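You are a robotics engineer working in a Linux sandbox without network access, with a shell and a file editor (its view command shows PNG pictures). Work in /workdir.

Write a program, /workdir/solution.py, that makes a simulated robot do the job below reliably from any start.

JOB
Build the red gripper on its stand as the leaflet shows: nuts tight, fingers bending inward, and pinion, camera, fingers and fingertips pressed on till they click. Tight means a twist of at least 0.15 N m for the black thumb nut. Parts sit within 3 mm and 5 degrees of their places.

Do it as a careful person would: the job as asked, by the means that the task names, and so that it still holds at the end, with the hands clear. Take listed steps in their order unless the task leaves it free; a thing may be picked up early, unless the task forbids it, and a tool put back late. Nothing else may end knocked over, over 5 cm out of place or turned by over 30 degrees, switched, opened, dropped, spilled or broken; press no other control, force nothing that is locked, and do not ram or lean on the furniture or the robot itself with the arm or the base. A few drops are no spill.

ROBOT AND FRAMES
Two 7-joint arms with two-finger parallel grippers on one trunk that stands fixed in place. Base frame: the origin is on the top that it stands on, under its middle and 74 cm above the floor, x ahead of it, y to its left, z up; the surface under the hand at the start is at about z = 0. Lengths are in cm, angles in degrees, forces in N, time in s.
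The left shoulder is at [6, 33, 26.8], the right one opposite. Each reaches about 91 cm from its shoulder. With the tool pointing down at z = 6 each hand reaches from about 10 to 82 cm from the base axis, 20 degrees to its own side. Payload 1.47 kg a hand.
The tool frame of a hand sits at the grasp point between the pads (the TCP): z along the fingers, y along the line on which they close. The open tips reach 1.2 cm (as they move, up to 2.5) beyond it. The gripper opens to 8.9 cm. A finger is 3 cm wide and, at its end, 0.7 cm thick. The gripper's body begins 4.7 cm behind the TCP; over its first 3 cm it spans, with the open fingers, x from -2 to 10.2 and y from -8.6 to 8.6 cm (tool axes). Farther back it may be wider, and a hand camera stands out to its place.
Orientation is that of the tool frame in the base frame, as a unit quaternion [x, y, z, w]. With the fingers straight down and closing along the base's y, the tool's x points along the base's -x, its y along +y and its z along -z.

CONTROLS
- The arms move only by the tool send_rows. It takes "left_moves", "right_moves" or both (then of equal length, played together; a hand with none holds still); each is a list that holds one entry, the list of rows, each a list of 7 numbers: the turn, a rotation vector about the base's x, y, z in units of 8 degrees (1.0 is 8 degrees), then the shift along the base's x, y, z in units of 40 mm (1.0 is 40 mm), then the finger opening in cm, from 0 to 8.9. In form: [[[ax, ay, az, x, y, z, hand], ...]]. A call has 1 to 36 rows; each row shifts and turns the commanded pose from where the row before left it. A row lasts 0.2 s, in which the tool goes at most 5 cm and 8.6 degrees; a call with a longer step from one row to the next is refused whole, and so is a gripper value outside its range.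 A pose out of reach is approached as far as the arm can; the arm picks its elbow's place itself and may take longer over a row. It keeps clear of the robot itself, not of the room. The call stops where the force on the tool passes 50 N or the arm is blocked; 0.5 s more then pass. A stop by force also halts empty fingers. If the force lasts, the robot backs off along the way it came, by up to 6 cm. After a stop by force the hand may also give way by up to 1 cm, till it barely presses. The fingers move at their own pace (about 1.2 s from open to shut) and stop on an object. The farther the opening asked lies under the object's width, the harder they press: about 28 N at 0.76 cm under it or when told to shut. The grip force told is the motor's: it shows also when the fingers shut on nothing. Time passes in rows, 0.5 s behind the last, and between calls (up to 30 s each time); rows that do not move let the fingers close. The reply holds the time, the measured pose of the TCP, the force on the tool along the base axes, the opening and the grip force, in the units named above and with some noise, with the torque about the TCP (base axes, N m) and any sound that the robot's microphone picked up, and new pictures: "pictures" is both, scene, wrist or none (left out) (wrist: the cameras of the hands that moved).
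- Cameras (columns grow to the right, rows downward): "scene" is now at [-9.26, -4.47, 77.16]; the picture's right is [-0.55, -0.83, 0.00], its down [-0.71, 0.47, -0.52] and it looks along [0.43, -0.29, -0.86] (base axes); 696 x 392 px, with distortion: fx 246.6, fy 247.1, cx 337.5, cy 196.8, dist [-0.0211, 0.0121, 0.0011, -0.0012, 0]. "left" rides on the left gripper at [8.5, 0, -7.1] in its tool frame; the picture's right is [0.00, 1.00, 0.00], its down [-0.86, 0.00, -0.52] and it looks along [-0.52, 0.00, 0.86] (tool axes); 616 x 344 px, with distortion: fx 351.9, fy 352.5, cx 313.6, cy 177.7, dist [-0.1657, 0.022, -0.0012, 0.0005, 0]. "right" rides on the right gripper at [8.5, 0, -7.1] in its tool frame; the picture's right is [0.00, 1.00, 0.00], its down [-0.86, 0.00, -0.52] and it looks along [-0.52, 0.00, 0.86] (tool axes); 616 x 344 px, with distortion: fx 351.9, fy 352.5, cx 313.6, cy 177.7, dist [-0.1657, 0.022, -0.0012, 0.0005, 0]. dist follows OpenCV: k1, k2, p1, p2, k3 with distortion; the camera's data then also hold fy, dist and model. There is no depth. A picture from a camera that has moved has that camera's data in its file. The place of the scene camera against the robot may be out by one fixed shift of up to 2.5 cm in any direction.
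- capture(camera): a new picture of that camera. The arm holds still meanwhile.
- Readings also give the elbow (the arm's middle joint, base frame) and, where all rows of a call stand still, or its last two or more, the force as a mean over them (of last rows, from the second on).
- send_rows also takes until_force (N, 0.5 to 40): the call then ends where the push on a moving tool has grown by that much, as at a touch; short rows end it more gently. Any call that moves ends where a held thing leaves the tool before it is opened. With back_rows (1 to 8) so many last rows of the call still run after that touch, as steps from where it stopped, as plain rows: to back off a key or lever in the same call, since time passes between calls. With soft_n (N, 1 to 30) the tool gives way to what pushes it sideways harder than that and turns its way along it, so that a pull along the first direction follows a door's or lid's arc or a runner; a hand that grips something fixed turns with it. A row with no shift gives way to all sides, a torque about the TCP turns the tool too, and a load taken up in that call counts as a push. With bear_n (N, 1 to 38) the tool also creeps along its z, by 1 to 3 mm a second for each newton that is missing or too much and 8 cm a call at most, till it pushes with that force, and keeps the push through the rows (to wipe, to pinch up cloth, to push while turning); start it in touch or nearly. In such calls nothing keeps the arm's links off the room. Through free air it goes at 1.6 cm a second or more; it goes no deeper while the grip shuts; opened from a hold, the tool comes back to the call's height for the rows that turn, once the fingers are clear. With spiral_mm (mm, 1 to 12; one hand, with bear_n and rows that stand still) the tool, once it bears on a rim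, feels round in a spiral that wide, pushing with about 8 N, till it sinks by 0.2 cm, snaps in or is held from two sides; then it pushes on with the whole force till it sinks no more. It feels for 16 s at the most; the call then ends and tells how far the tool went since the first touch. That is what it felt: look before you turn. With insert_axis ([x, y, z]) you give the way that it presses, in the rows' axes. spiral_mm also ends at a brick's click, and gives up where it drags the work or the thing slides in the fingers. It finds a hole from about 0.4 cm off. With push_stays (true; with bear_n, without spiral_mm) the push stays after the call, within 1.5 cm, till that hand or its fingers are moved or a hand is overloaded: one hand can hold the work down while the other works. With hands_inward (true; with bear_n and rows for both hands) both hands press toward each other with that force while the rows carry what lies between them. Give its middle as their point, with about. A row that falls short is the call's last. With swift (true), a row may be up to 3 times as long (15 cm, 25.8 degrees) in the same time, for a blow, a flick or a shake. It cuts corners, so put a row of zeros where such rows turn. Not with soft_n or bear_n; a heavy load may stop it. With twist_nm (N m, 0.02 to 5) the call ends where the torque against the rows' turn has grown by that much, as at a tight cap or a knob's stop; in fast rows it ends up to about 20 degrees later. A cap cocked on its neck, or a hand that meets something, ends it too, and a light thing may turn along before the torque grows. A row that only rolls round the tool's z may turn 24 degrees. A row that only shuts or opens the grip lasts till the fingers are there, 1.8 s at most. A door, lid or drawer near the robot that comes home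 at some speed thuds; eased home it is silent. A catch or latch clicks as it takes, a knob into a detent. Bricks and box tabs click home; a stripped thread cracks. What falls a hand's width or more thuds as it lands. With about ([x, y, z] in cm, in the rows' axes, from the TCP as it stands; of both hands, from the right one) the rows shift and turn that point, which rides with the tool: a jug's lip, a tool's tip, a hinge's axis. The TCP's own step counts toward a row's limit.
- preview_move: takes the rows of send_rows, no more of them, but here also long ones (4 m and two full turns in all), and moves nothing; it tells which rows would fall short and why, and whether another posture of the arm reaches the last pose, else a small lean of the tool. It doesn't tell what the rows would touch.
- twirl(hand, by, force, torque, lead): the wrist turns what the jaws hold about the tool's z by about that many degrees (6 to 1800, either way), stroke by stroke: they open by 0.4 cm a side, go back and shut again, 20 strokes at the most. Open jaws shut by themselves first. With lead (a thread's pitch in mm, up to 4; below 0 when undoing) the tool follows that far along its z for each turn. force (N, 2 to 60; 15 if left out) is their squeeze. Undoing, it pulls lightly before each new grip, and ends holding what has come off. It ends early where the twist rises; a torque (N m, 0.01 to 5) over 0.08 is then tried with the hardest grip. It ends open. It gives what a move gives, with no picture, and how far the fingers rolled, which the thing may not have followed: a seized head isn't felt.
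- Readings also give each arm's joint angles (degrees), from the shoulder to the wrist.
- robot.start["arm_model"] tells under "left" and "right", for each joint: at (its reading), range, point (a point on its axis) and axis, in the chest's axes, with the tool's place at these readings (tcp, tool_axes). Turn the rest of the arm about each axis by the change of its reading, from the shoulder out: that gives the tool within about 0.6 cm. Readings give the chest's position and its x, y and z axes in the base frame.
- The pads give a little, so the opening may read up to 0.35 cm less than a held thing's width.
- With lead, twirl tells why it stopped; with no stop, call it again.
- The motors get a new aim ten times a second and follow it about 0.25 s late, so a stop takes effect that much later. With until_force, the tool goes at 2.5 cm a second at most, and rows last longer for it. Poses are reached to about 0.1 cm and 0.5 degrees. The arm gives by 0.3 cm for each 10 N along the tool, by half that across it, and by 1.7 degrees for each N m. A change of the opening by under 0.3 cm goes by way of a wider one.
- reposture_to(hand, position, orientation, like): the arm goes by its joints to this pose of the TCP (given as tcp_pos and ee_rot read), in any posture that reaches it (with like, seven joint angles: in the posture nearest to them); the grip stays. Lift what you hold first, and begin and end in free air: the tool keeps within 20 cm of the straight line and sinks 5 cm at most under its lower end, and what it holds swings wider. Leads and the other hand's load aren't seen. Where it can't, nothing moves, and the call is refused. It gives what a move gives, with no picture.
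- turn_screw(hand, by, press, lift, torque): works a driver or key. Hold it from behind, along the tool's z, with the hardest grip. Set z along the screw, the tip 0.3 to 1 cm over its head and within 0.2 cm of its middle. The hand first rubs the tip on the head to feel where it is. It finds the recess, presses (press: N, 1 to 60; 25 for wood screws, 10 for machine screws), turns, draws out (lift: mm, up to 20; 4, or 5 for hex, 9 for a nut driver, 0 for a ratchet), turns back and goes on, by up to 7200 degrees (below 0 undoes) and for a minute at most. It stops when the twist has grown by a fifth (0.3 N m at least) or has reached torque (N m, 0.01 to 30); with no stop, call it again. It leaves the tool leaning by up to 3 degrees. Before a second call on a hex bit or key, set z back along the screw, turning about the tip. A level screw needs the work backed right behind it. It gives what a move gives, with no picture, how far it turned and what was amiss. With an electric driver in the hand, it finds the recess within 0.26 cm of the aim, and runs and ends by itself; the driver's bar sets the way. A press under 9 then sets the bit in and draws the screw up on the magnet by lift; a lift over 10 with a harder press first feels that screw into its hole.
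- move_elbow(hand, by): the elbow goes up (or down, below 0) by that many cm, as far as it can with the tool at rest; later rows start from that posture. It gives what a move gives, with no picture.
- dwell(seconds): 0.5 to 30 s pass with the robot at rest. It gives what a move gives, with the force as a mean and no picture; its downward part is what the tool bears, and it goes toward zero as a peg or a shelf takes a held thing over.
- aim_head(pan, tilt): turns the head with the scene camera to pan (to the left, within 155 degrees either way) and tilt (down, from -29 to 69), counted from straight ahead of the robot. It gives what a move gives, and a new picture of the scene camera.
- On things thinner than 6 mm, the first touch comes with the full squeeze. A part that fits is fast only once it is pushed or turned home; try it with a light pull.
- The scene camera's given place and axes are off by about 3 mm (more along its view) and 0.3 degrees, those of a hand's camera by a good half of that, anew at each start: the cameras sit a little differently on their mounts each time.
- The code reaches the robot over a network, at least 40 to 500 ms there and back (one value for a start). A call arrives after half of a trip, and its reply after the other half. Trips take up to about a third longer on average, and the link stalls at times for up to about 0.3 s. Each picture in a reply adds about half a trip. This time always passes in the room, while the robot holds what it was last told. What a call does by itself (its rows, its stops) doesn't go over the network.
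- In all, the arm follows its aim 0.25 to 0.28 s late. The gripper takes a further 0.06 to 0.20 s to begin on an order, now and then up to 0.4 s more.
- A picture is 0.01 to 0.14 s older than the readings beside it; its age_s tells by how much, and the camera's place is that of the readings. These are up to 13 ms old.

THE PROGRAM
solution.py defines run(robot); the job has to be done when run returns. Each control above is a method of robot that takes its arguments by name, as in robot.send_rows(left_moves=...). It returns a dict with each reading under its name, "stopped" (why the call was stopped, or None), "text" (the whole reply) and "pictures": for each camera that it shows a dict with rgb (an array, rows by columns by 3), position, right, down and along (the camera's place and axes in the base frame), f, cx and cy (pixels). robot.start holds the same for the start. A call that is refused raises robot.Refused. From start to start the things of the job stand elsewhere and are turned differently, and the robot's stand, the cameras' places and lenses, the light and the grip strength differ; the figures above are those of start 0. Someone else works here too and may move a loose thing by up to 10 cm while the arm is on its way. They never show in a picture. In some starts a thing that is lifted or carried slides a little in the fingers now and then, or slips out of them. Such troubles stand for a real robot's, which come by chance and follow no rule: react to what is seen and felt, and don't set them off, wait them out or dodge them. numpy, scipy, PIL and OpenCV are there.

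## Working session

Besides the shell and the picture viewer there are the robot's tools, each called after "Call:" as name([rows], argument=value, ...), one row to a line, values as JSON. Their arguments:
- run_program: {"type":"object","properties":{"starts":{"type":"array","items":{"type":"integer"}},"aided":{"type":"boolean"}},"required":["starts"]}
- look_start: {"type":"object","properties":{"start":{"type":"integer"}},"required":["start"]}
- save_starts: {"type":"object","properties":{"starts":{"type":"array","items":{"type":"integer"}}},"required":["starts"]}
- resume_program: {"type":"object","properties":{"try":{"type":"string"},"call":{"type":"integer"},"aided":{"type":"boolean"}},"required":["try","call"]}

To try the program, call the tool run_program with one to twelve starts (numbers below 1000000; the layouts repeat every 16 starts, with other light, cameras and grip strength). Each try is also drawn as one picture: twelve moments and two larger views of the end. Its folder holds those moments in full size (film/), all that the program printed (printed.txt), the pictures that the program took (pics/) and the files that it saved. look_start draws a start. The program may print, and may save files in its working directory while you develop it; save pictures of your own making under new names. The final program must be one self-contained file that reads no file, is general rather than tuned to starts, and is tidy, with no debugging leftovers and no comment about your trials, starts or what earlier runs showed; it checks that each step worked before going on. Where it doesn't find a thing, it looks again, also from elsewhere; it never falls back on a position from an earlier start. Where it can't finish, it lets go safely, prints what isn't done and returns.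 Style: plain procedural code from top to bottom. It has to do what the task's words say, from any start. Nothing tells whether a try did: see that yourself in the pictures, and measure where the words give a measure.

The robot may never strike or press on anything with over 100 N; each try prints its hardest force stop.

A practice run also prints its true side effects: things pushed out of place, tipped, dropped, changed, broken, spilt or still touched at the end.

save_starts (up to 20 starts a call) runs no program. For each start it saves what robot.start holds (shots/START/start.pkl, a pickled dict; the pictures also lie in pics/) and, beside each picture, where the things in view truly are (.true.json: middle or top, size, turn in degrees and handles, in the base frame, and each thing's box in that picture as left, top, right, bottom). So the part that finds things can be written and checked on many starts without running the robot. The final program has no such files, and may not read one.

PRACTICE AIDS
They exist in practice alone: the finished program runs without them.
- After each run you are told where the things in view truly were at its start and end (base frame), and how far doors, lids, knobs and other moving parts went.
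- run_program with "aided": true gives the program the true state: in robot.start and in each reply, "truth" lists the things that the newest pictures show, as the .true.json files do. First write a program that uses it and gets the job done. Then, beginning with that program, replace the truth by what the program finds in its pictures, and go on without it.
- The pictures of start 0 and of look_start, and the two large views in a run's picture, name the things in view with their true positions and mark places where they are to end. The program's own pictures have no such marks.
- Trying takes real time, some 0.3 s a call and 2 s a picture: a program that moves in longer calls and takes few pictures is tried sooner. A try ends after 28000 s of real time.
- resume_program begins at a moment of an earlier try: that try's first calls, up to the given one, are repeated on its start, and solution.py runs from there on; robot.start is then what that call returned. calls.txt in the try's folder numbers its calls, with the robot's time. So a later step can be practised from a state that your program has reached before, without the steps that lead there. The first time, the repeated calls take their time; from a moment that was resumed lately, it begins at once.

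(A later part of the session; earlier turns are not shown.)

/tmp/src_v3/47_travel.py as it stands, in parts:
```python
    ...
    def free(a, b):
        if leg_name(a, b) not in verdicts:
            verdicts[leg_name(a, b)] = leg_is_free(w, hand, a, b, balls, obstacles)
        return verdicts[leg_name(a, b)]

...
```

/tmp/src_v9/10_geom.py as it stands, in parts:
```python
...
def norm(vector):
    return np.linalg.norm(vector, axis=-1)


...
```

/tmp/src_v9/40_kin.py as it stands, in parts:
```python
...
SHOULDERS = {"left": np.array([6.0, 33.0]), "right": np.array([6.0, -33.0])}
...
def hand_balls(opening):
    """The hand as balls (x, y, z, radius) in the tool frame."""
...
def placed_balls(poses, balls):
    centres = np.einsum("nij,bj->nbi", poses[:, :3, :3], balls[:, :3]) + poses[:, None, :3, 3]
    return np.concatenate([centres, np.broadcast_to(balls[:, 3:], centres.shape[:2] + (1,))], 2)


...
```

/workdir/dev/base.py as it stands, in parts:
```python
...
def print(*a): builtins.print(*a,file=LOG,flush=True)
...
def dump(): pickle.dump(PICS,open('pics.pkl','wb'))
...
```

```bash
cd /workdir; cat dev/ls.sh; ls runs/029_start107; tail -n 75 runs/029_start107/log.txt | cut -c1-260
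```

```text
#!/bin/bash
# ls.sh run from_time to_time [max] [extra filter]
awk -v a=$2 -v b=$3 '$1>=a && $1<=b' /workdir/runs/$1/log.txt | grep -v "  stand \|  load \|REFUSED\|likeliest\|  seen \|  down False\|  built \|STOP send_rows stopped in row 2" | grep -v "${5:-zzzz}" | sed -E 's/([0-9]\.[0-9]{2})[0-9]/\1/g; s/ +/ /g; s/np.float64//g' | cut -c1-135 | head -${4:-50}
calls.txt
cp0_32.pkl
cp1_56.pkl
cp2_80.pkl
cp3_106.pkl
cp4_132.pkl
cp5_166.pkl
cp6_191.pkl
cp7_215.pkl
film
film.png
log.txt
pics
printed.txt
solution.py
texts.txt
views.pkl
432 #215   built deck [-0.047  0.062  0.    -0.102] 0.747
432 #215   fastened True True
432 #215 === STEP 7 pinion cpu 73.133
432 #215 fetch finger left [10.833 20.837] 0.000 1.154 (0 180 -30 0 0) [ 83 -16   0 172 -12  54 -10] False 39.968 0.708
452 #225   seen (([10.861 20.846] 0.815 0.788 0.000))
458 #226   down False [ 0.127 -0.136 -0.067]
459 #227   grip 2.220 28.100 (-0.800 -0.800 0.400)
459 #228   load finger [ 0.2   -0.015 -0.    -0.    -0.    -0.225] 0.437
462 #229 set down finger [33.852 36.255  0.   ] 0.000 [  9   4   0 151 -31  50 -26] -3.690 26.017
489 #232   load finger [ 0.036 -0.     0.     0.     0.     0.   ] 0.451
494 #233   down True [-0.053 -0.029 -0.017]
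497 #235 push pinion left [10.441 25.946] [4.333 0.764 0.   ] [-0.137  0.776 -0.616] [ 80   7   0 160   0  64 -90] 0.334
508 #240   down False [ 0.058 -0.098  0.13 ]
512 #241   pushed [4.338 0.762 0.04 ] None
514 #242 fetch pinion left [14.475 26.655] 0.000 1.325 (0 0 45 0 0) [ 76  -6   0 169 -21  60 172] False 30.727 0.656
526 #246   seen (([14.258 26.754] 0.948 0.607 0.250))
531 #249   down False [-0.353 -1.027  2.02 ]
532 #250 fetch pinion right [14.258 26.754] 0.000 1.331 (0 0 58 0 0) [  48   37   35  124 -157   39  146] False 37.572 0.770
555 #261 calibrate right 3 [ 0.068 -0.066  0.082 -0.054  0.022  0.    -0.125 -0.024 -0.054] 0.703 [24.404 16.888 -0.01 ]
567 #266   seen (([14.308 26.77 ] 0.943 0.551 0.250))
570 #267   down False [-0.298 -1.088  1.702]
572 #268 fetch pinion left [14.308 26.77 ] 0.000 1.272 (0 0 45 0 0) [ 78  -7   0 170 -21  60 172] False 37.467 0.343
592 #276   seen (([14.299 26.767] 0.935 0.656 0.250))
596 #278   down False [-0.183 -1.13   1.991]
599 #279 fetch camera left [16.203 21.673] 0.000 1.385 (0 0 -30 0 0) [ 75 -20   0 176 -28  50 -23] False 40.719 0.885
607 #282   seen (([16.216 21.73 ] 0.905 0.703 0.200))
612 #283   down False [-0.095 -0.079 -0.047]
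613 #284   grip 2.140 27.700 (-0.400 0.100 0.400)
613 #285   load camera [ 0.117 -0.004  0.    -0.    -0.     0.   ] 0.561
615 #286 set down camera [38. 18.  0.] 0.000 [ 38  14   0 136 -30  53 -29] -2.936 26.091
641 #289   load camera [ 0.008 -0.     0.    -0.    -0.     0.   ] 0.529
645 #290   down True [ 0.029 -0.009 -0.024]
649 #292 fetch pinion left [14.39  26.833] 0.000 1.281 (0 0 58 0 0) [ -61   13   45  161   12   64 -167] False 35.660 0.331
655 #296   seen (([14.217 26.696] 0.870 0.606 0.250))
655 #296 fetch pinion right [14.217 26.696] 0.000 1.291 (0 0 -30 -0.450 0) [ 87  33   0 116  65   3 109] False 36.206 0.206
670 #303   seen (([14.269 26.854] 0.966 0.583 0.250))
674 #305   down False [ 0.252 -1.1    2.746]
675 #306 fetch pinion left [14.269 26.854] 0.000 1.316 (0 0 45 0 0) [ 29  -7  45 168 -13  60 168] False 37.466 0.110
692 #314   seen (([14.251 26.749] 0.700 0.577 0.250))
692 #314 fetch pinion left [14.251 26.749] 0.000 1.177 (0 0 45 0 0) [ 79  -7   0 170 -22  60 171] False 40.304 0.202
695 #316   seen (([14.27 26.73] 0.937 0.667 0.250))
695 #316 fetch pinion right [14.27 26.73] 0.000 1.385 (0 0 -30 -0.450 0) [ 89  33   0 117  59  -1 122] False 39.366 0.093
713 #324   seen (([14.261 26.857] 0.969 0.549 0.250))
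713 #324 fetch pinion right [14.261 26.857] 0.000 1.284 (0 0 45 0 0) [  44   40   35  112 -150   12  126] False 37.528 0.121
721 #328   seen (([14.215 26.842] 0.771 0.610 0.250))
724 #329   down False [-0.057 -0.859  1.811]
726 #330 fetch pinion right [14.215 26.842] 0.000 1.245 (0 0 45 0 0) [  44   40   35  112 -150   12  126] False 38.459 0.203
727 #332   seen (([14.248 26.842] 0.700 0.577 0.250))
731 #333   down False [-0.038 -0.819  1.778]
732 #334 fetch pinion left [14.248 26.842] 0.000 1.177 (0 0 45 0 0) [ 30  -7  45 169 -13  59 168] False 39.743 0.229
751 #342   seen (([14.274 26.742] 0.793 0.605 0.250))
751 #342 fetch pinion left [14.274 26.742] 0.000 1.251 (0 0 58 0 0) [130  15 -45 160  -9  65 166] False 41.773 0.757
756 #345   seen (([14.251 26.817] 0.700 0.533 0.250))
761 #347   down False [-0.07  -1.085  1.53 ]
762 #348 fetch pinion left [14.251 26.817] 0.000 1.133 (0 0 58 0 0) [ -61   13   45  162   12   64 -167] False 37.045 0.264
775 #353   seen (([14.233 26.692] 0.851 0.566 0.250))
778 #354   down False [1.225 0.87  1.83 ]
779 #355 fetch pinion right [14.233 26.692] 0.000 1.242 (0 0 -30 -0.450 0) [ 86  33   0 115  67   6 104] False 39.605 0.202
792 #361   seen (([14.273 26.877] 0.963 0.570 0.250))
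796 #363   down False [ 0.178 -1.13   2.918]
797 #364 fetch pinion left [14.273 26.877] 0.000 1.301 (0 0 58 0 0) [ -60   14   45  161   11   64 -167] False 43.438 0.083
813 #370   seen (([14.218 26.71 ] 0.855 0.590 0.250))
813 #370 fetch pinion right [14.218 26.71 ] 0.000 1.267 (0 0 58 0 0) [  48   37   35  124 -158   38  147] False 41.672 0.761
833 #378   seen (([14.244 26.82 ] 0.943 0.549 0.250))
833 #378 fetch pinion left [14.244 26.82 ] 0.000 1.270 (0 0 45 0 0) [ 32  -8  45 169 -13  59 167] False 42.606 0.379
853 #386   seen (([14.314 26.738] 0.929 0.531 0.250))
858 #388   down False [-0.171 -1.11   1.962]
859 #389 fetch pinion left [14.314 26.738] 0.000 1.246 (0 0 -36 -0.450 0) [ 69 -19   0 176 -19  57 -12] False 41.749 0.228
867 #393   seen (([14.313 26.869] 0.976 0.569 0.250))
867 #393 fetch pinion left [14.313 26.869] 0.000 1.307 (0 0 58 0 0) [121  17 -45 157  -4  67 165] False 45.011 0.335
873 #396   seen (([14.241 26.823] 0.938 0.575 0.250))
879 #399   down False [-0.216 -1.159  1.6  ]
880 #400 fetch pinion right [14.241 26.823] 0.000 1.294 (0 0 -36 -0.450 0) [ 110   46  -45  114  -70  -31 -100] False 43.333 0.229
900 #408 TOO LONG
900 #408 END
```

```bash
cd /workdir; cat dev/devtail.py; cat dev/build.py
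```

```text
import pickle, time, base64, zlib, traceback
np.set_printoptions(precision=3, suppress=True, linewidth=220)
_LOG = open('log.txt', 'w'); _W = [None]; _N = [0]; _ROLE = ['']; _T0 = [0]
def _fmt(a):
    if isinstance(a, (float, np.floating)): return f'{a:.3f}'
    if isinstance(a, (list, tuple)): return '(' + ' '.join(map(_fmt, a)) + ')'
    if isinstance(a, np.ndarray) and a.shape == (7,): return str(a.round().astype(int))
    return str(a).replace('\n', ' | ')
def log(*a): print(f"{_W[0].read['time']:.0f} #{_N[0]}", *map(_fmt, a), file=_LOG, flush=True)
def extra(r): return [l for l in r['text'].split('\n') if not l.startswith(('time','left_','right_','chest','head pan'))], {a: b for a, b in r.items() if not a.startswith(('time','left_','right_','chest','head pan','text','pictures'))}
_order = order; _VIEWS = [open('views.pkl', 'wb')]; _look = look; _CALLS = open('texts.txt', 'w')
def order(w, name, **k):
    _W[0] = w; _N[0] += 1
    try: r = _order(w, name, **k)
    except w.robot.Refused as e:
        log('REFUSED', name, str(e)[:200]); _N[0] -= 1; raise
    if name != 'capture':
        print(_N[0], name, {a: b for a, b in k.items() if 'moves' not in a and a not in ('position', 'orientation', 'like')}, r['text'].replace('\n', ' | '), file=_CALLS, flush=True)
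    if r.get('stopped') and 'until_force' not in k: log('STOP', name, r['stopped'])
    return r
def look(w, hand):
    v = _look(w, hand)
    pickle.dump(dict(n=_N[0], view={a: (cv2.imencode('.png', b)[1] if a == 'rgb' else b) for a, b in v.items() if a != 'tone'}, held=w.held, role=_ROLE[0],
                     things=[(t['kind'], t['pose'], t.get('built')) for t in w.things]), _VIEWS[0]); _VIEWS[0].flush()
    if _VIEWS[0].tell() > 30e6: _VIEWS[0] = open(f'views{_N[0]}.pkl', 'wb')
    return v
def checkpoint(w, steps, number):
    robot = w.robot; del w.robot; read = w.read; w.read = {a: b for a, b in read.items() if a != 'pictures'}; over = w.overviews; w.overviews = []; w.before = []
    open(f'cp{number}_{_N[0]}.pkl', 'wb').write(zlib.compress(pickle.dumps((w, steps, _N[0], robot.start['pictures'] if False else None))))
    w.robot, w.read, w.overviews = robot, read, over
    log('=== STEP', number, steps[number]['kind'], 'cpu', time.process_time())
    _STEP[0] = number; _T0[0] = w.read['time']
    if number >= STOP_AT: raise SystemExit
_run = run
def run(robot):
    try:
        if RESUME:
            w, steps, _N[0], _ = pickle.loads(zlib.decompress(base64.b64decode(RESUME))); w.robot = robot; w.read.update(robot.start); _W[0] = w
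            for s in steps: s['costs'] = {}
            for a, b in dict(refuted=[], looked=[], dropped=set(), missing=[], before=[]).items(): w.__dict__.setdefault(a, b)
            build(w, steps); stand_back(w, steps); report(steps)
        else: _run(robot)
    except SystemExit: pass
    except Exception: log(traceback.format_exc()); print(traceback.format_exc()[-600:])
    log('END')
_STEP = [0]; _stand_views, _check_stand = stand_views, check_stand
def stand_views(w, hand):
    _ROLE[0] = 'before'
    try: return _stand_views(w, hand)
    finally: _ROLE[0] = ''
def check_stand(w, kind):
    _ROLE[0] = 'after'; robot = w.robot; del w.robot; keep = w.read, w.overviews, w.before
    w.read = {a: b for a, b in keep[0].items() if a != 'pictures'}; w.overviews = []; w.before = [{a: b for a, b in v.items() if a in ('told', 'hand')} for v in keep[2]]
    open(f'world_{_N[0]}_{kind}.pkl', 'wb').write(zlib.compress(pickle.dumps(w))); w.robot = robot; w.read, w.overviews, w.before = keep
    try: return _check_stand(w, kind)
    finally: _ROLE[0] = ''
# practice only: let go of parts on purpose, to exercise the recovery
DROP = 0; _PLAN = [None]; _DICE = [None]; _FIRST = [0]
def _drop(w, where):
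    hand = w.held['hand']; g = w.grip[hand]; _PLAN[0] = None
    log('FORCED', where, w.held['kind'], tool(w, hand)[:3, 3])
    set_grip(w, hand, w.held['opening'] + 0.8); set_grip(w, hand, g)
_mount, _withdraw, _follow_leg, _bring, _line_up, _screw_on = mount, withdraw, follow_leg, bring, line_up, screw_on
def mount(w, step):
    if _DICE[0] is None:
        _DICE[0] = np.random.default_rng(int(abs(w.stand['pose'][:2, 3].sum()) * 1e6)); _FIRST[0] = _DICE[0].choice(FIRSTS)
    _PLAN[0] = _DICE[0].choice(['lift', 'carry', 'stand', 'aside', 'low'], p=MIX) if _DICE[0].random() < DROP and _STEP[0] >= _FIRST[0] else None
    return _mount(w, step)
def withdraw(w, stance):
    _withdraw(w, stance)
    if w.held and _PLAN[0] == 'lift': _drop(w, 'lift')
def follow_leg(w, hand, start, end, pose, limit):
    if w.held and _PLAN[0] == 'carry':
        middle = start + (end - start) * _DICE[0].uniform(0.2, 0.9)
        _PLAN[0] = None
        if _follow_leg(w, hand, start, middle, None, limit): _drop(w, 'carry'); start = middle
    return _follow_leg(w, hand, start, end, pose, limit)
def bring(w, step):
    stance = _bring(w, step)
    if stance and w.held and _PLAN[0] == 'aside':
        hand = w.held['hand']; glide(w, hand, nudge((*_DICE[0].uniform(-2.5, 2.5, 2), 1), (0, 0, _DICE[0].uniform(-0, 0))) @ w.aim[hand])
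    if stance and w.held and _PLAN[0] in ('stand', 'aside'): _drop(w, _PLAN[0])
    return stance
def line_up(w, step):
    seat = _line_up(w, step)
    if seat is not None and w.held and _PLAN[0] == 'low': _drop(w, 'low')
    return seat
def screw_on(w, hand): return True if DROP else _screw_on(w, hand)
_look2 = look
def look(w, hand):
    v = _look2(w, hand)
    if w.read.get('truth') and w.dropped: print(_N[0], 'TRUTH', w.read['truth'], file=_CALLS, flush=True)
    if DROP and w.read['time'] - _T0[0] > 450 and _T0[0]: log('TOO LONG'); raise SystemExit
    return v
# build.py dev [stop_at] [checkpoint file] | final
import sys,glob,re,base64,os
src=''.join(open(f).read().strip('\n')+'\n\n\n' for f in sorted(glob.glob('/workdir/src/*.py'))).rstrip('\n')+'\n'
if sys.argv[1]=='final':
    src=''.join(l for l in src.splitlines(True) if not re.match(r'\s*(log|checkpoint)\(',l))
else:
    src+=open('/workdir/dev/devtail.py').read()+f"DROP={os.environ.get('DROP',0)}\nFIRSTS={os.environ.get('FIRSTS','[0]')}\nMIX={os.environ.get('MIX','[0,0,.45,.35,.2]')}\nSTOP_AT={sys.argv[2] if len(sys.argv)>2 else 99}\nRESUME={base64.b64encode(open(sys.argv[3],'rb').read()) if len(sys.argv)>3 else None}\n"
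compile(src,'solution.py','exec'); open('/workdir/solution.py','w').write(src)
```

```bash
cd /workdir; grep -l "robot's body" runs/*/texts.txt | wc -l; grep -h "robot's body" runs/*/texts.txt | wc -l; grep -h "robot's body" runs/029_start107/texts.txt | head -2 | cut -c1-1200; ls dev; cat dev/t26.py | head -60
```

```text
6
46
249 send_rows {'until_force': 5} time: 530.9 | left_tcp_pos: [13.58, 25.0, 5.14] | left_ee_rot: [0.742, 0.55, 0.307, -0.229] | left_wrist_force: [-0.8, 0.6, -0.2] | left_torque: [0.01, 0.01, -0.02] | left_gripper_width: 2.6 | left_grasp_force: 0.1 | left_joint angles: [79.0, -11.6, 3.0, 169.2, -18.6, 65.8, 169.2] | left_elbow: [5.55, 33.62, 56.66] | left hand out of reach, approached as far as the arm can: row 11 (row 11: the arm would meet the robot's body; short by 0.5 cm and 0.0 degrees) | right_tcp_pos: [-1.98, -78.36, 36.03] | right_ee_rot: [-0.643, 0.766, 0.001, 0.002] | right_wrist_force: [-0.7, -0.3, 1.0] | right_torque: [0.01, -0.01, 0.04] | right_gripper_width: 8.89 | right_grasp_force: 0.2 | right_joint angles: [-95.3, -3.0, -4.6, 98.6, -0.1, 84.7, 0.2] | right_elbow: [5.1, -36.4, 56.56] | left joints allow a turn about the tool's z of: [40.0, 0.0] | chest position: [-0.0, 0.01, 26.81] | chest axes: [[1.0, 0.0, 0.0], [0.0, 1.0, 0.0], [0.0, 0.0, 1.0]] | head pan, tilt: [-0.1, 62.1]
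250 send_rows {} time: 531.7 | left_tcp_pos: [13.58, 24.99, 5.14] | left_ee_rot: [0.743, 0.549, 0.308, -0.229] | left_wrist_force: [-0.2, 1.0, 0.2] | left_torque: [-0.02, -0.04, 0.0] | left_gripper_width: 2.6 | left_grasp_force: 0.2 | left_joint angles: [79.1, -11.7, 3.0, 169.2, -18.6, 65.8, 169.2] | left_elbow: [5.55, 33.62, 56.66] | left hand out of reach, approached as far as the arm can: row 1 (row 1: the arm would meet the robot's body; short by 0.3 cm and 0.0 degrees) | right_tcp_pos: [-1.98, -78.36, 36.03] | right_ee_rot: [-0.643, 0.766, 0.001, 0.002] | right_wrist_force: [-0.5, 0.1, 0.4] | right_torque: [-0.02, -0.02, 0.02] | right_gripper_width: 8.89 | right_grasp_force: 0.0 | right_joint angles: [-95.3, -3.0, -4.6, 98.6, -0.1, 84.7, 0.2] | right_elbow: [5.1, -36.4, 56.56] | left joints allow a turn about the tool's z of: [40.0, 0.0] | chest position: [-0.0, 0.01, 26.81] | chest axes: [[1.0, 0.0, 0.0], [0.0, 1.0, 0.0], [0.0, 0.0, 1.0]] | head pan, tilt: [-0.1, 62.1]
base.py
build.py
cam.py
devtail.py
e1.py
e2.py
e3.py
e4.py
ed.py
exp_ins.py
exp_tip.py
layouts.txt
lf.sh
lg.sh
lib.py
ls.sh
meas.pkl
measure.py
par.sh
pm.py
pv.py
rv.py
rz.py
sim.py
sv.py
t1.py
t10.py
t11.py
t12.py
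t13.py
t14.py
t15.py
t16.py
t17.py
t18.py
t19.py
t2.py
t20.py
t21.py
t22.py
t23.py
t24.py
t25.py
t26.py
t27.py
t28.py
t29.py
t3.py
t30.py
t31.py
t32.py
t33.py
t34.py
t4.py
t40.py
t41.py
t42.py
t43.py
t44.py
t45.py
t46.py
t47.py
t48.py
t49.py
t5.py
t50.py
t51.py
t52.py
t6.py
t60.py
t61.py
t7.py
t8.py
t9.py
tr.py
x1.py
x2.py
x3.py
x4.py
x5.py
x6.py
x7.py
zz.py
exec(open('/workdir/dev/sv.py').read())
N=[0]
def put(w,h,pose,a):
    w.read.update({h+'_tcp_pos':pose[:3,3].copy(),h+'_ee_rot':Rotation.from_matrix(pose[:3,:3]).as_quat(),h+'_joint angles':np.array(a),'stopped':None}); w.aim[h]=pose; N[0]+=1
def jump(w,h,pose,a): put(w,h,pose,a); return True
def play(w,h,poses,**k):
    a=joints(w,h)
    for p in poses: a=postures(w,h,p,seed=a)[0][0]
    put(w,h,poses[-1],a); w.read[h+'_gripper_width']=w.grip[h]; return w.read
def look(w,h): return None
def load_moved(w,v,s): return False
for s in map(int,sys.argv[1:]):
    w=pickle.load(open(f'/tmp/det{s}.pkl','rb')); w.busy=None; w.rest={}; t0=time.time(); w.read=dict(w.read); w.offsets={h:[np.zeros(3)] for h in OTHER}; w.aim={h:tool(w,h) for h in OTHER}; w.grip={h:WIDE for h in OTHER}; w.calibrated=set(OTHER); N[0]=0; w.refuted=[]; w.looked=[]; w.dropped=set(); w.missing=[]
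    use_arm(w,'left'); use_arm(w,'right'); out=f'{s}: {w.rest["left"].round()[[0,1]]} {w.rest["right"].round()[[0,1]]}'
    for step in leaflet_steps(w.stand):
        L=candidates(w,step['kind']); w.shunned=[]; kind=step['kind']
        if not mounting_costs(w,step,0) and not mounting_costs(w,step,1): out+=f" NOMOUNT-{kind}"
        elif L:
            for attempt in range(4):
                p=plan_pick(w,step,L[0]); at=L[0]['pose'][:2,3].round().astype(int)
                if p is None: out+=f" NOPICK-{kind}{at}"; break
                h=p['hand']
                if not hover(w,p): out+=f" NOHOVER-{kind}{at}{h[0]}{p['top_angles'].round()}"; continue
                if p['total']>15 or not p['direct'] or abs(p['angles'][4])>60: out+=f" {'' if p['direct'] else 'RE-'}{kind}{at}[{h[0]} J1={p['angles'][0]:.0f} J5={p['angles'][4]:.0f} {p['key'][2:]} r{p['room']:.1f} {p['total']:.0f}]"
                set_grip(w,h,p['width']); forget(w,L[0]); w.held=dict(kind=kind,hand=h,width=p['width'],opening=p['width'],in_hand=inverse(p['pose'])@L[0]['pose'],slid=0)
                if p['direct']:
                    if not bring(w,step): out+=f" NOBRING-{kind}{h[0]}"
                elif not set_down(w,step): out+=f" NOSET-{kind}"
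                else: forget(w,w.things[-1])
                w.held=None; break
        else: out+=' MISSING-'+kind
        if L: forget(w,L[0])
        step.update(pose=goal_of(step),built=True); add_thing(w,step)
    print(out,f'{N[0]} moves {time.time()-t0:.0f}s')
```

```bash
cd /workdir; cat dev/sv.py dev/lib.py | head -40; cat > dev/t70.py <<'EOF'
import glob,re,ast
exec(''.join(open(f).read()+'\n' for f in sorted(glob.glob('/workdir/src/*.py'))))
np.set_printoptions(precision=2,suppress=True,linewidth=200)
stops=[];free=[]
for f in sorted(glob.glob('/workdir/runs/*/texts.txt')):
    for l in open(f):
        if 'TRUTH' in l[:14]: continue
        for h in ('left','right'):
            m=re.search(h+r'_tcp_pos: (\[.*?\]) \| '+h+r'_ee_rot: (\[.*?\]).*?'+h+r'_gripper_width: ([\d.-]+).*?'+h+r'_joint angles: (\[.*?\])',l)
            if not m: continue
            p=np.eye(4); p[:3,3]=ast.literal_eval(m[1]); p[:3,:3]=Rotation.from_quat(ast.literal_eval(m[2])).as_matrix()
            if min(norm(p[:2,3]-s) for s in SHOULDERS.values())>22 and "robot's body" not in l: continue
            rec=(f.split('/')[3],int(l.split()[0]),h,p,float(m[3]),np.array(ast.literal_eval(m[4])))
            if re.search(h+r" hand out of reach[^|]*robot's body",l): stops.append(rec+(re.search(r'\(row[^)]*\)',l)[0],))
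            else: free.append(rec)
import pickle; pickle.dump((stops,free),open('/tmp/stops.pkl','wb'))
def near(rec):
    _,_,h,p,wd,a=rec[:6]
    B=hand_balls(wd); P=placed_balls(p[None],B)[0]
    s=min(SHOULDERS.values(),key=lambda s:norm(p[:2,3]-s))
    d=norm(P[:,:2]-s)-P[:,3]; k=d.argmin()
    keep=np.minimum(5.85+0.1*P[:,2],6.7); d2=norm(P[:,:2]-s-[1.4,0])-P[:,3]-keep; k2=d2.argmin()
    return f"{rec[0]} #{rec[1]} {h[0]} w{wd:.1f} J1 {a[0]:.0f} d {d[k]:.2f} ball {B[k]} at {P[k,:3]-[*s,0]} | d2 {d2[k2]:.2f} {B[k2]} at {P[k2,:3]-[*s,0]}", min(d2[k2],(d-np.where(B[:,3]>0.7,7.6,6.3)).min())
for r in stops:
    if not r[6].startswith('(row 1:'): print(near(r)[0])
print(len(free))
F=sorted([(near(r)[1],near(r)[0]) for r in free])
last=None
for v,t in F[:60]:
    if t[:12]+t[-20:-5]!=last: print(f'{v:.2f}',t)
    last=t[:12]+t[-20:-5]
EOF
python3 dev/t70.py
```

```text
exec(open('/workdir/dev/lib.py').read())
def survey_data(s):
    p=[x for x in glob.glob(f'/workdir/runs/0[01][09]_start{s}') if x.split('/')[-1][:3] in('009','010')][0]
    d=pickle.load(open(p+'/views.pkl','rb'))
    for v in d['views']+d['overviews']: v['tone']=cv2.GaussianBlur(np.sqrt(v['rgb'].astype(np.float32)+10),(0,0),0.6)
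    w=fake(s); w.bench,w.bounds,w.overviews=d['bench'],d['bounds'],d['overviews']; w.things=[]; w.held=None
    w.fixed=[obstacle(x) for x in trunk_solids()]+[obstacle(box(-300,300,w.bounds[1,1]-2,400,-10,300),w.bench)]
    return w,d['views']
import json,time
np.set_printoptions(precision=2,suppress=True,linewidth=200)
def prepared(s):
    w,vs=survey_data(s); w.stripe=999; w.robot=types.SimpleNamespace(start=w.read)
    for v in w.overviews: v['arms']=np.vstack([np.vstack([arm_balls(w,h,joints(w,h))[1][0],[[*carry(tool(w,h),[2,0,-7]),11],[*SHOULDERS[h],27,9]]]) for h in OTHER])
    sh=shades(w.overviews[-1]['rgb'],1.5).reshape(-1,3); w.bench_shade={None:np.median(sh[sh[:,1]>np.percentile(sh[:,1],85)],0)}
    learn_bench(w,vs); n=len(w.fixed); w.dbg=[]; find_leaflets(w,vs); w.stand=find_stand(w,vs); print(s,len(w.fixed)-n,w.stand[:2,3],round(yaw_of(w.stand),1),w.dbg)
    w.stand=add_thing(w,dict(kind='stand',pose=w.stand,built=True)); w.hints=[]; w.tipped=set(); w.shunned=[]
    return w,vs
NAMES={'servo motor':'servo','motor driver':'driver','spacer sleeve':'sleeve','guide deck':'deck','slotted cover':'cover','toothed slider':'slider','black thumb nut':'nut','brass pinion':'pinion','gripper finger':'finger','rubber fingertip':'fingertip'}
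def truth(s):
    out={}
    for f in glob.glob(f'/workdir/shots/{s}/pics/*.true.json'):
        for t in json.load(open(f))['things']:
            if t['name'] in NAMES: out[tuple(t['centre'])]=(NAMES[t['name']],np.array(t['centre']),t['yaw'])
    return list(out.values())
import glob,sys,pickle,types
sys.path.insert(0,'/workdir/dev')
for _f in sorted(glob.glob('/workdir/src/*.py')): exec(compile(open(_f).read(),_f,'exec'))
from cam import crop,grid,load
log=lambda *a:None
def fake(s):
    d=pickle.load(open(f'/workdir/shots/{s}/start.pkl','rb'))
    return types.SimpleNamespace(arm_model=d['arm_model'],chest=np.array(d['chest position']),read=d)
def draw(view,m,pose,im,M=None,col=(0,255,0),blockers=(),r=12):
    loc=inverse(view['pose'])@pose; idx=edge_points(view,m,loc,blockers); uv=pixels(view,carry(loc,m['points'][idx]))
    if M is not None: uv=uv@M[:,:2].T+M[:,2]
    for u in uv: cv2.circle(im,(int(u[0]*16),int(u[1]*16)),r,col,-1,cv2.LINE_AA,4)
    return im
020_start11 #46 r w2.5 J1 77 d 7.84 ball [-1.25  1.58  2.19  0.32] at [ 3.07 -7.56  3.53] | d2 0.78 [-1.25 -1.58  2.19  0.32] at [ 5.74 -5.88  3.53]
022_start22 #436 r w2.0 J1 -47 d 7.36 ball [-1.25  1.34  2.2   0.32] at [ 2.99 -7.08  4.64] | d2 0.62 [-1.25  1.34  2.2   0.32] at [ 2.99 -7.08  4.64]
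022_start22 #440 r w2.0 J1 -139 d 7.37 ball [ 1.25 -1.34  2.2   0.32] at [ 3.03 -7.07  4.1 ] | d2 0.68 [ 1.25 -1.34  2.2   0.32] at [ 3.03 -7.07  4.1 ]
022_start22 #445 r w2.0 J1 -47 d 7.37 ball [-1.25  1.34  2.2   0.32] at [ 3.   -7.08  4.46] | d2 0.64 [-1.25  1.34  2.2   0.32] at [ 3.   -7.08  4.46]
022_start22 #449 r w2.0 J1 -138 d 7.41 ball [ 1.25 -1.34  2.2   0.32] at [ 3.01 -7.12  4.12] | d2 0.72 [ 1.25 -1.34  2.2   0.32] at [ 3.01 -7.12  4.12]
022_start22 #454 r w2.0 J1 -47 d 7.33 ball [-1.25  1.34  2.2   0.32] at [ 2.98 -7.05  4.55] | d2 0.60 [-1.25  1.34  2.2   0.32] at [ 2.98 -7.05  4.55]
022_start22 #458 r w2.0 J1 -139 d 7.46 ball [ 1.25 -1.34  2.2   0.32] at [ 2.98 -7.19  4.13] | d2 0.78 [ 1.25 -1.34  2.2   0.32] at [ 2.98 -7.19  4.13]
022_start22 #463 r w2.0 J1 -45 d 7.37 ball [-1.25  1.34  2.2   0.32] at [ 2.96 -7.1   3.8 ] | d2 0.72 [-1.25  1.34  2.2   0.32] at [ 2.96 -7.1   3.8 ]
022_start22 #467 r w2.0 J1 -45 d 7.38 ball [-1.25  1.34  2.2   0.32] at [ 3.07 -7.06  3.79] | d2 0.71 [-1.25  1.34  2.2   0.32] at [ 3.07 -7.06  3.79]
022_start22 #473 r w2.5 J1 -137 d 7.36 ball [ 1.25 -1.56  2.19  0.32] at [ 2.7  -7.18  4.18] | d2 0.71 [ 1.25 -1.56  2.19  0.32] at [ 2.7  -7.18  4.18]
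022_start22 #477 r w2.5 J1 -135 d 7.32 ball [ 1.25 -1.56  2.19  0.32] at [ 2.76 -7.12  4.14] | d2 0.67 [ 1.25 -1.56  2.19  0.32] at [ 2.76 -7.12  4.14]
022_start22 #483 r w2.1 J1 -47 d 7.38 ball [-1.25  1.37  2.2   0.32] at [ 3.03 -7.07  4.46] | d2 0.64 [-1.25  1.37  2.2   0.32] at [ 3.03 -7.07  4.46]
022_start22 #487 r w2.1 J1 -138 d 7.42 ball [ 1.25 -1.37  2.2   0.32] at [ 3.01 -7.13  3.99] | d2 0.74 [ 1.25 -1.37  2.2   0.32] at [ 3.01 -7.13  3.99]
022_start22 #492 r w2.1 J1 -47 d 7.37 ball [-1.25  1.37  2.2   0.32] at [ 2.92 -7.12  4.6 ] | d2 0.65 [-1.25  1.37  2.2   0.32] at [ 2.92 -7.12  4.6 ]
022_start22 #496 r w2.1 J1 -139 d 7.41 ball [ 1.25 -1.37  2.2   0.32] at [ 2.93 -7.15  4.14] | d2 0.73 [ 1.25 -1.37  2.2   0.32] at [ 2.93 -7.15  4.14]
022_start22 #501 r w2.1 J1 -45 d 7.39 ball [-1.25  1.37  2.2   0.32] at [ 2.98 -7.11  3.73] | d2 0.74 [-1.25  1.37  2.2   0.32] at [ 2.98 -7.11  3.73]
022_start22 #505 r w2.1 J1 -46 d 7.39 ball [-1.25  1.37  2.2   0.32] at [ 2.94 -7.12  3.85] | d2 0.73 [-1.25  1.37  2.2   0.32] at [ 2.94 -7.12  3.85]
022_start22 #509 r w2.1 J1 -140 d 7.41 ball [ 1.25 -1.37  2.2   0.32] at [ 2.93 -7.16  4.05] | d2 0.74 [ 1.25 -1.37  2.2   0.32] at [ 2.93 -7.16  4.05]
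022_start22 #513 r w2.1 J1 -129 d 7.43 ball [ 1.25 -1.37  2.2   0.32] at [ 2.96 -7.16  4.13] | d2 0.74 [ 1.25 -1.37  2.2   0.32] at [ 2.96 -7.16  4.13]
022_start22 #518 r w2.1 J1 -46 d 7.34 ball [-1.25  1.37  2.2   0.32] at [ 2.95 -7.07  3.83] | d2 0.68 [-1.25  1.37  2.2   0.32] at [ 2.95 -7.07  3.83]
022_start22 #523 r w2.1 J1 -46 d 7.41 ball [-1.25  1.37  2.2   0.32] at [ 2.98 -7.13  4.51] | d2 0.68 [-1.25  1.37  2.2   0.32] at [ 2.98 -7.13  4.51]
022_start22 #527 r w2.1 J1 -140 d 7.40 ball [ 1.25 -1.37  2.2   0.32] at [ 2.98 -7.12  4.06] | d2 0.72 [ 1.25 -1.37  2.2   0.32] at [ 2.98 -7.12  4.06]
022_start22 #531 r w2.1 J1 -130 d 7.39 ball [ 1.25 -1.37  2.2   0.32] at [ 2.91 -7.14  4.09] | d2 0.72 [ 1.25 -1.37  2.2   0.32] at [ 2.91 -7.14  4.09]
022_start22 #535 r w2.1 J1 -46 d 7.44 ball [-1.25  1.37  2.2   0.32] at [ 3.12 -7.11  4.73] | d2 0.67 [-1.25  1.37  2.2   0.32] at [ 3.12 -7.11  4.73]
022_start22 #539 r w2.1 J1 -138 d 7.37 ball [ 1.25 -1.37  2.2   0.32] at [ 2.97 -7.09  4.03] | d2 0.69 [ 1.25 -1.37  2.2   0.32] at [ 2.97 -7.09  4.03]
022_start27 #222 l w2.8 J1 -60 d 8.55 ball [ 0.    4.68 -3.76  0.95] at [9.48 0.66 6.03] | d2 0.70 [ 0.    5.62 -4.56  0.95] at [9.34 1.81 6.45]
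026_start9 #270 r w2.6 J1 66 d 6.83 ball [-1.25  1.62  2.19  0.32] at [0.53 7.13 3.82] | d2 0.63 [-1.25  1.62  2.19  0.32] at [0.53 7.13 3.82]
026_start9 #692 r w2.2 J1 -44 d 8.28 ball [-1.25  1.42  2.2   0.32] at [ 7.53 -4.14  3.33] | d2 0.90 [-1.25  1.42  2.2   0.32] at [ 7.53 -4.14  3.33]
026_start9 #706 r w3.1 J1 28 d 8.27 ball [-1.25  1.86  2.16  0.32] at [ 7.33 -4.47  8.05] | d2 0.45 [-1.25  1.86  2.16  0.32] at [ 7.33 -4.47  8.05]
026_start9 #722 r w2.2 J1 -44 d 8.18 ball [-1.25  1.44  2.2   0.32] at [ 7.48 -4.02  3.06] | d2 0.82 [-1.25  1.44  2.2   0.32] at [ 7.48 -4.02  3.06]
026_start9 #764 r w3.1 J1 -42 d 8.22 ball [-1.25  1.89  2.16  0.32] at [ 7.26 -4.5   9.17] | d2 0.36 [-1.25  1.89  2.16  0.32] at [ 7.26 -4.5   9.17]
029_start107 #249 l w2.6 J1 79 d 8.19 ball [ 1.25 -1.62  2.19  0.32] at [ 6.73 -5.2   4.48] | d2 0.81 [ 9.4  0.  -8.3  2.2] at [ 7.83 -7.27 17.66]
029_start107 #267 r w3.6 J1 51 d 8.09 ball [ 1.25 -2.12  2.13  0.32] at [ 6.16 -5.71  4.62] | d2 0.81 [ 1.25 -2.12  2.13  0.32] at [ 6.16 -5.71  4.62]
029_start107 #278 l w3.0 J1 78 d 8.17 ball [ 1.25 -1.82  2.17  0.32] at [ 6.57 -5.37  4.46] | d2 0.84 [ 1.25 -1.82  2.17  0.32] at [ 6.57 -5.37  4.46]
029_start107 #305 r w2.6 J1 76 d 8.20 ball [-1.25  1.61  2.19  0.32] at [ 6.48 -5.52  4.77] | d2 0.86 [-1.25  1.61  2.19  0.32] at [ 6.48 -5.52  4.77]
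029_start107 #329 r w2.6 J1 44 d 8.20 ball [ 1.25 -1.61  2.19  0.32] at [ 6.61 -5.37  4.35] | d2 0.88 [ 9.4  0.  -8.3  2.2] at [ 8.11 -7.11 17.53]
029_start107 #333 r w2.6 J1 44 d 8.21 ball [ 1.25 -1.61  2.19  0.32] at [ 6.67 -5.32  4.33] | d2 0.89 [ 9.4  0.  -8.3  2.2] at [ 8.14 -7.1  17.51]
029_start107 #347 l w3.5 J1 132 d 8.14 ball [ 1.25 -2.06  2.13  0.32] at [ 6.27 -5.68  4.35] | d2 0.87 [ 1.25 -2.06  2.13  0.32] at [ 6.27 -5.68  4.35]
029_start107 #354 l w2.6 J1 -59 d 8.53 ball [1.25 1.62 2.19 0.32] at [ 7.46 -4.76  4.61] | d2 1.04 [0.35 1.9  1.01 0.6 ] at [ 8.45 -3.64  4.48]
029_start107 #363 r w2.6 J1 84 d 8.18 ball [-1.25  1.61  2.19  0.32] at [ 6.65 -5.3   4.94] | d2 0.80 [-1.25  1.61  2.19  0.32] at [ 6.65 -5.3   4.94]
029_start107 #388 l w3.1 J1 34 d 8.14 ball [ 1.25 -1.86  2.16  0.32] at [ 6.43 -5.49  4.44] | d2 0.84 [ 1.25 -1.86  2.16  0.32] at [ 6.43 -5.49  4.44]
029_start107 #399 l w3.4 J1 120 d 8.13 ball [ 1.25 -2.01  2.14  0.32] at [ 6.09 -5.85  4.42] | d2 0.89 [ 1.25 -2.01  2.14  0.32] at [ 6.09 -5.85  4.42]
2288
-1.84 018_start11 #14 r w2.6 J1 78 d 5.76 ball [ 9.4  0.  -8.3  2.2] at [ 3.99 -6.88 21.37] | d2 -1.55 [ 9.4  0.  -8.3  2.2] at [ 3.99 -6.88 21.37]
-1.75 018_start11 #36 r w2.6 J1 96 d 5.85 ball [ 9.4  0.  -8.3  2.2] at [ 0.74 -8.02 21.4 ] | d2 -0.85 [ 9.4  0.  -8.3  2.2] at [ 0.74 -8.02 21.4 ]
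-1.69 018_start11 #9 r w2.6 J1 76 d 5.91 ball [ 9.4  0.  -8.3  2.2] at [ 4.04 -7.03 19.97] | d2 -1.39 [ 9.4  0.  -8.3  2.2] at [ 4.04 -7.03 19.97]
-1.69 018_start11 #8 r w2.6 J1 76 d 5.91 ball [ 9.4  0.  -8.3  2.2] at [ 4.05 -7.03 19.97] | d2 -1.39 [ 9.4  0.  -8.3  2.2] at [ 4.05 -7.03 19.97]
-1.68 018_start11 #7 r w2.6 J1 76 d 5.92 ball [ 9.4  0.  -8.3  2.2] at [ 4.03 -7.05 19.97] | d2 -1.38 [ 9.4  0.  -8.3  2.2] at [ 4.03 -7.05 19.97]
-1.24 018_start11 #11 r w2.6 J1 83 d 6.36 ball [-4.2  0.  -9.   2. ] at [ 4.26 -7.19 19.23] | d2 -0.96 [-4.2  0.  -9.   2. ] at [ 4.26 -7.19 19.23]
-1.16 018_start11 #33 r w2.6 J1 89 d 6.44 ball [-4.2  0.  -9.   2. ] at [ 0.75 -8.41 19.27] | d2 -0.26 [-4.2  0.  -9.   2. ] at [ 0.75 -8.41 19.27]
-0.84 029_start102 #390 r w8.9 J1 -5 d 7.06 ball [ 9.4  0.  -8.3  2.2] at [ 8.13 -4.42 35.18] | d2 -0.84 [ 9.4  0.  -8.3  2.2] at [ 8.13 -4.42 35.18]
-0.84 029_start102 #392 r w6.8 J1 -5 d 7.07 ball [ 9.4  0.  -8.3  2.2] at [ 8.13 -4.43 35.17] | d2 -0.84 [ 9.4  0.  -8.3  2.2] at [ 8.13 -4.43 35.17]
-0.82 018_start11 #42 r w2.6 J1 81 d 6.78 ball [ 9.4  0.  -8.3  2.2] at [ 0.81 -8.94 21.99] | d2 0.06 [ 9.4  0.  -8.3  2.2] at [ 0.81 -8.94 21.99]
-0.59 029_start102 #506 r w8.8 J1 -8 d 7.25 ball [ 9.4  0.  -8.3  2.2] at [ 7.93 -5.15 35.19] | d2 -0.59 [ 9.4  0.  -8.3  2.2] at [ 7.93 -5.15 35.19]
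-0.58 029_start102 #508 r w6.8 J1 -8 d 7.26 ball [ 9.4  0.  -8.3  2.2] at [ 7.94 -5.14 35.2 ] | d2 -0.58 [ 9.4  0.  -8.3  2.2] at [ 7.94 -5.14 35.2 ]
-0.52 018_start11 #5 r w2.6 J1 82 d 7.08 ball [-4.2  0.  -9.   2. ] at [ 4.5  -7.89 18.48] | d2 -0.22 [-4.2  0.  -9.   2. ] at [ 4.5  -7.89 18.48]
-0.22 019_start11 #20 r w2.6 J1 -87 d 6.21 ball [-1.25 -1.62  2.19  0.32] at [ 1.56 -6.34  2.1 ] | d2 -0.04 [-1.25 -1.62  2.19  0.32] at [ 1.56 -6.34  2.1 ]
-0.17 018_start11 #21 r w2.6 J1 76 d 7.43 ball [ 9.4  0.  -8.3  2.2] at [ 4.94 -8.26 22.02] | d2 0.09 [ 9.4  0.  -8.3  2.2] at [ 4.94 -8.26 22.02]
-0.12 018_start11 #45 r w2.6 J1 81 d 6.86 ball [ 1.25 -1.62  2.19  0.32] at [-0.94 -7.12  9.39] | d2 -0.12 [1.25 1.62 2.19 0.32] at [ 2.3  -6.85  9.39]
-0.10 019_start11 #28 l w2.6 J1 53 d 8.00 ball [-4.2  0.  -9.   2. ] at [10.   -0.02 12.97] | d2 -0.10 [-4.2  0.  -9.   2. ] at [10.   -0.02 12.97]
-0.01 018_start11 #24 r w2.6 J1 71 d 7.52 ball [ 1.25 -1.62  2.19  0.32] at [ 2.51 -7.43  9.44] | d2 -0.01 [1.25 1.62 2.19 0.32] at [ 5.32 -5.81  9.44]
0.12 019_start11 #10 r w2.6 J1 -55 d 7.11 ball [-1.25  1.62  2.19  0.32] at [ 2.53 -6.99  2.58] | d2 0.12 [-1.25 -1.62  2.19  0.32] at [ 5.28 -5.27  2.59]
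0.14 019_start11 #6 r w2.6 J1 -57 d 7.09 ball [-1.25  1.62  2.19  0.32] at [ 2.5  -6.97  2.03] | d2 0.14 [-1.25 -1.62  2.19  0.32] at [ 5.25 -5.25  2.03]
0.16 020_start11 #51 r w0.1 J1 77 d 7.20 ball [-1.25  0.4   2.14  0.32] at [ 3.75 -6.52  1.89] | d2 0.40 [-4.2  0.  -9.   2. ] at [ 5.15 -8.28 13.2 ]
0.16 020_start11 #50 r w2.5 J1 77 d 7.28 ball [-1.25  1.58  2.19  0.32] at [ 2.65 -7.12  1.61] | d2 0.41 [-4.2  0.  -9.   2. ] at [ 5.11 -8.32 12.96]
0.18 020_start11 #52 r w2.5 J1 77 d 7.28 ball [-1.25  1.56  2.19  0.32] at [ 2.66 -7.12  1.6 ] | d2 0.43 [-4.2  0.  -9.   2. ] at [ 5.09 -8.34 12.95]
0.20 020_start11 #58 r w2.5 J1 111 d 7.32 ball [-1.25  1.56  2.19  0.32] at [ 2.85 -7.08  1.6 ] | d2 0.40 [-4.2  0.  -9.   2. ] at [ 5.4  -8.18 12.94]
0.21 020_start11 #59 r w0.1 J1 111 d 7.20 ball [-1.25  0.36  2.13  0.32] at [ 3.9  -6.43  1.8 ] | d2 0.41 [-4.2  0.  -9.   2. ] at [ 5.45 -8.16 13.09]
0.22 018_start11 #39 r w2.6 J1 102 d 7.18 ball [-1.25  1.62  2.19  0.32] at [-0.95 -7.44  8.19] | d2 0.22 [-1.25 -1.62  2.19  0.32] at [ 2.29 -7.15  8.18]
0.22 020_start11 #60 r w2.5 J1 111 d 7.34 ball [-1.25  1.57  2.19  0.32] at [ 2.88 -7.1   1.57] | d2 0.43 [-4.2  0.  -9.   2. ] at [ 5.43 -8.19 12.91]
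0.26 019_start11 #15 r w2.6 J1 0 d 7.69 ball [-1.25  1.62  2.19  0.32] at [ 7.85 -1.61  2.1 ] | d2 0.26 [-1.25  1.62  2.19  0.32] at [ 7.85 -1.61  2.1 ]
0.28 018_start11 #17 r w2.6 J1 84 d 7.79 ball [-1.25  1.62  2.19  0.32] at [ 2.7  -7.65  8.31] | d2 0.28 [-1.25 -1.62  2.19  0.32] at [ 5.51 -6.01  8.32]
0.29 026_start9 #704 r w3.1 J1 -43 d 8.15 ball [-1.25  1.86  2.16  0.32] at [ 7.26 -4.36 14.48] | d2 0.29 [-1.25  1.86  2.16  0.32] at [ 7.26 -4.36 14.48]
0.29 022_start18 #220 l w3.0 J1 35 d 8.39 ball [ 0.    5.7  -4.6   0.95] at [ 9.33  0.31 15.85] | d2 0.29 [ 0.    5.7  -4.6   0.95] at [ 9.33  0.31 15.85]
0.30 019_start11 #32 l w2.6 J1 72 d 7.73 ball [-1.25 -1.64  2.18  0.32] at [7.88 1.63 2.06] | d2 0.30 [-1.25 -1.64  2.18  0.32] at [7.88 1.63 2.06]
0.34 026_start9 #765 r w3.1 J1 -42 d 8.19 ball [-1.25  1.89  2.16  0.32] at [ 7.23 -4.49 13.81] | d2 0.34 [-1.25  1.89  2.16  0.32] at [ 7.23 -4.49 13.81]
0.34 026_start9 #762 r w3.1 J1 -43 d 8.20 ball [-1.25  1.89  2.16  0.32] at [ 7.28 -4.44 13.78] | d2 0.34 [-1.25  1.89  2.16  0.32] at [ 7.28 -4.44 13.78]
0.45 023_start34 #263 l w2.7 J1 40 d 8.55 ball [ 0.    5.57 -4.54  0.95] at [9.49 0.45 8.89] | d2 0.45 [ 0.    5.57 -4.54  0.95] at [9.49 0.45 8.89]
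0.45 022_start18 #222 l w3.0 J1 40 d 8.55 ball [ 0.    5.7  -4.6   0.95] at [9.49 0.43 8.98] | d2 0.45 [ 0.    5.7  -4.6   0.95] at [9.49 0.43 8.98]
0.45 023_start29 #358 r w3.0 J1 -33 d 8.55 ball [ 9.4  0.  -8.3  2.2] at [10.75  0.05 19.89] | d2 0.45 [ 9.4  0.  -8.3  2.2] at [10.75  0.05 19.89]
0.46 016_start13 #339 r w3.0 J1 -32 d 8.56 ball [ 9.4  0.  -8.3  2.2] at [10.76 -0.26 20.17] | d2 0.46 [ 9.4  0.  -8.3  2.2] at [10.76 -0.26 20.17]
0.47 022_start31 #246 l w5.9 J1 78 d 8.22 ball [ -4.2   0.  -11.    2. ] at [ 8.01  6.35 20.36] | d2 0.47 [ -4.2   0.  -11.    2. ] at [ 8.01  6.35 20.36]
0.47 022_start31 #244 l w6.1 J1 78 d 8.22 ball [ -4.2   0.  -11.    2. ] at [ 8.02  6.34 20.38] | d2 0.47 [ -4.2   0.  -11.    2. ] at [ 8.02  6.34 20.38]
0.49 026_start9 #707 r w3.1 J1 29 d 8.33 ball [-1.25  1.86  2.16  0.32] at [ 7.32 -4.61 14.47] | d2 0.49 [-1.25  1.86  2.16  0.32] at [ 7.32 -4.61 14.47]
0.50 022_start25 #420 r w2.8 J1 -60 d 8.10 ball [ 0.   -5.63 -4.57  0.95] at [ 6.49 -6.3   6.49] | d2 0.65 [ 0.   -5.63 -4.57  0.95] at [ 6.49 -6.3   6.49]
0.51 022_start27 #374 l w3.9 J1 88 d 8.11 ball [-4.2  0.  -9.   2. ] at [ 3.1   9.62 13.37] | d2 1.07 [-4.2  0.  -9.   2. ] at [ 3.1   9.62 13.37]
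0.52 022_start27 #444 r w3.6 J1 79 d 8.13 ball [ 0.   -5.92 -4.71  0.95] at [ 6.35 -6.5  14.69] | d2 0.52 [ 0.   -5.92 -4.71  0.95] at [ 6.35 -6.5  14.69]
0.54 014_start7 #31 l w8.9 J1 72 d 8.37 ball [  0.2   1.8 -14.5   3.8] at [10.12 -6.76 83.26] | d2 0.54 [  0.2   1.8 -14.5   3.8] at [10.12 -6.76 83.26]
0.55 023_start34 #260 l w3.0 J1 36 d 8.64 ball [ 0.    5.7  -4.6   0.95] at [ 9.59  0.4  15.85] | d2 0.55 [ 0.    5.7  -4.6   0.95] at [ 9.59  0.4  15.85]
0.55 023_start23 #169 l w8.9 J1 74 d 8.60 ball [ 0.    7.79 -6.68  0.95] at [ 9.23  2.45 26.3 ] | d2 0.55 [ 0.    7.79 -6.68  0.95] at [ 9.23  2.45 26.3 ]
0.57 022_start25 #195 l w3.2 J1 90 d 6.87 ball [-1.25 -1.93  2.15  0.32] at [-1.43  7.05  1.89] | d2 1.23 [-1.25 -1.93  2.15  0.32] at [-1.43  7.05  1.89]
0.58 016_start2 #272 l w3.4 J1 39 d 8.67 ball [ -4.2   0.  -11.    2. ] at [10.6   1.18 21.63] | d2 0.58 [ -4.2   0.  -11.    2. ] at [10.6   1.18 21.63]
0.58 023_start47 #217 l w5.0 J1 79 d 8.35 ball [-4.2  0.  -9.   2. ] at [ 8.21  6.31 18.33] | d2 0.58 [-4.2  0.  -9.   2. ] at [ 8.21  6.31 18.33]
0.59 022_start22 #377 r w3.0 J1 -32 d 8.69 ball [ 9.4  0.  -8.3  2.2] at [10.89 -0.36 20.22] | d2 0.59 [ 9.4  0.  -8.3  2.2] at [10.89 -0.36 20.22]
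0.59 022_start22 #378 r w3.0 J1 -34 d 8.69 ball [ 9.4  0.  -8.3  2.2] at [10.89 -0.31 20.05] | d2 0.59 [ 9.4  0.  -8.3  2.2] at [10.89 -0.31 20.05]
0.59 026_start9 #779 r w2.2 J1 -63 d 8.48 ball [-1.25  1.42  2.2   0.32] at [ 7.65 -4.35 14.64] | d2 0.59 [-1.25  1.42  2.2   0.32] at [ 7.65 -4.35 14.64]
0.60 016_start2 #264 l w3.0 J1 60 d 8.69 ball [ -4.2   0.  -11.    2. ] at [10.62  1.18 33.34] | d2 0.60 [ -4.2   0.  -11.    2. ] at [10.62  1.18 33.34]
0.60 022_start31 #248 l w5.0 J1 78 d 8.37 ball [ -4.2   0.  -11.    2. ] at [ 8.17  6.38 13.34] | d2 0.60 [ -4.2   0.  -11.    2. ] at [ 8.17  6.38 13.34]
0.61 022_start31 #247 l w5.9 J1 78 d 8.38 ball [ -4.2   0.  -11.    2. ] at [ 8.18  6.38 13.32] | d2 0.61 [ -4.2   0.  -11.    2. ] at [ 8.18  6.38 13.32]
0.61 023_start47 #214 l w6.0 J1 79 d 8.38 ball [-4.2  0.  -9.   2. ] at [ 8.2   6.36 11.42] | d2 0.61 [-4.2  0.  -9.   2. ] at [ 8.2   6.36 11.42]
0.62 026_start1 #46 l w3.3 J1 60 d 8.68 ball [ -4.2   0.  -11.    2. ] at [10.39  2.45 33.33] | d2 0.62 [ -4.2   0.  -11.    2. ] at [10.39  2.45 33.33]
```

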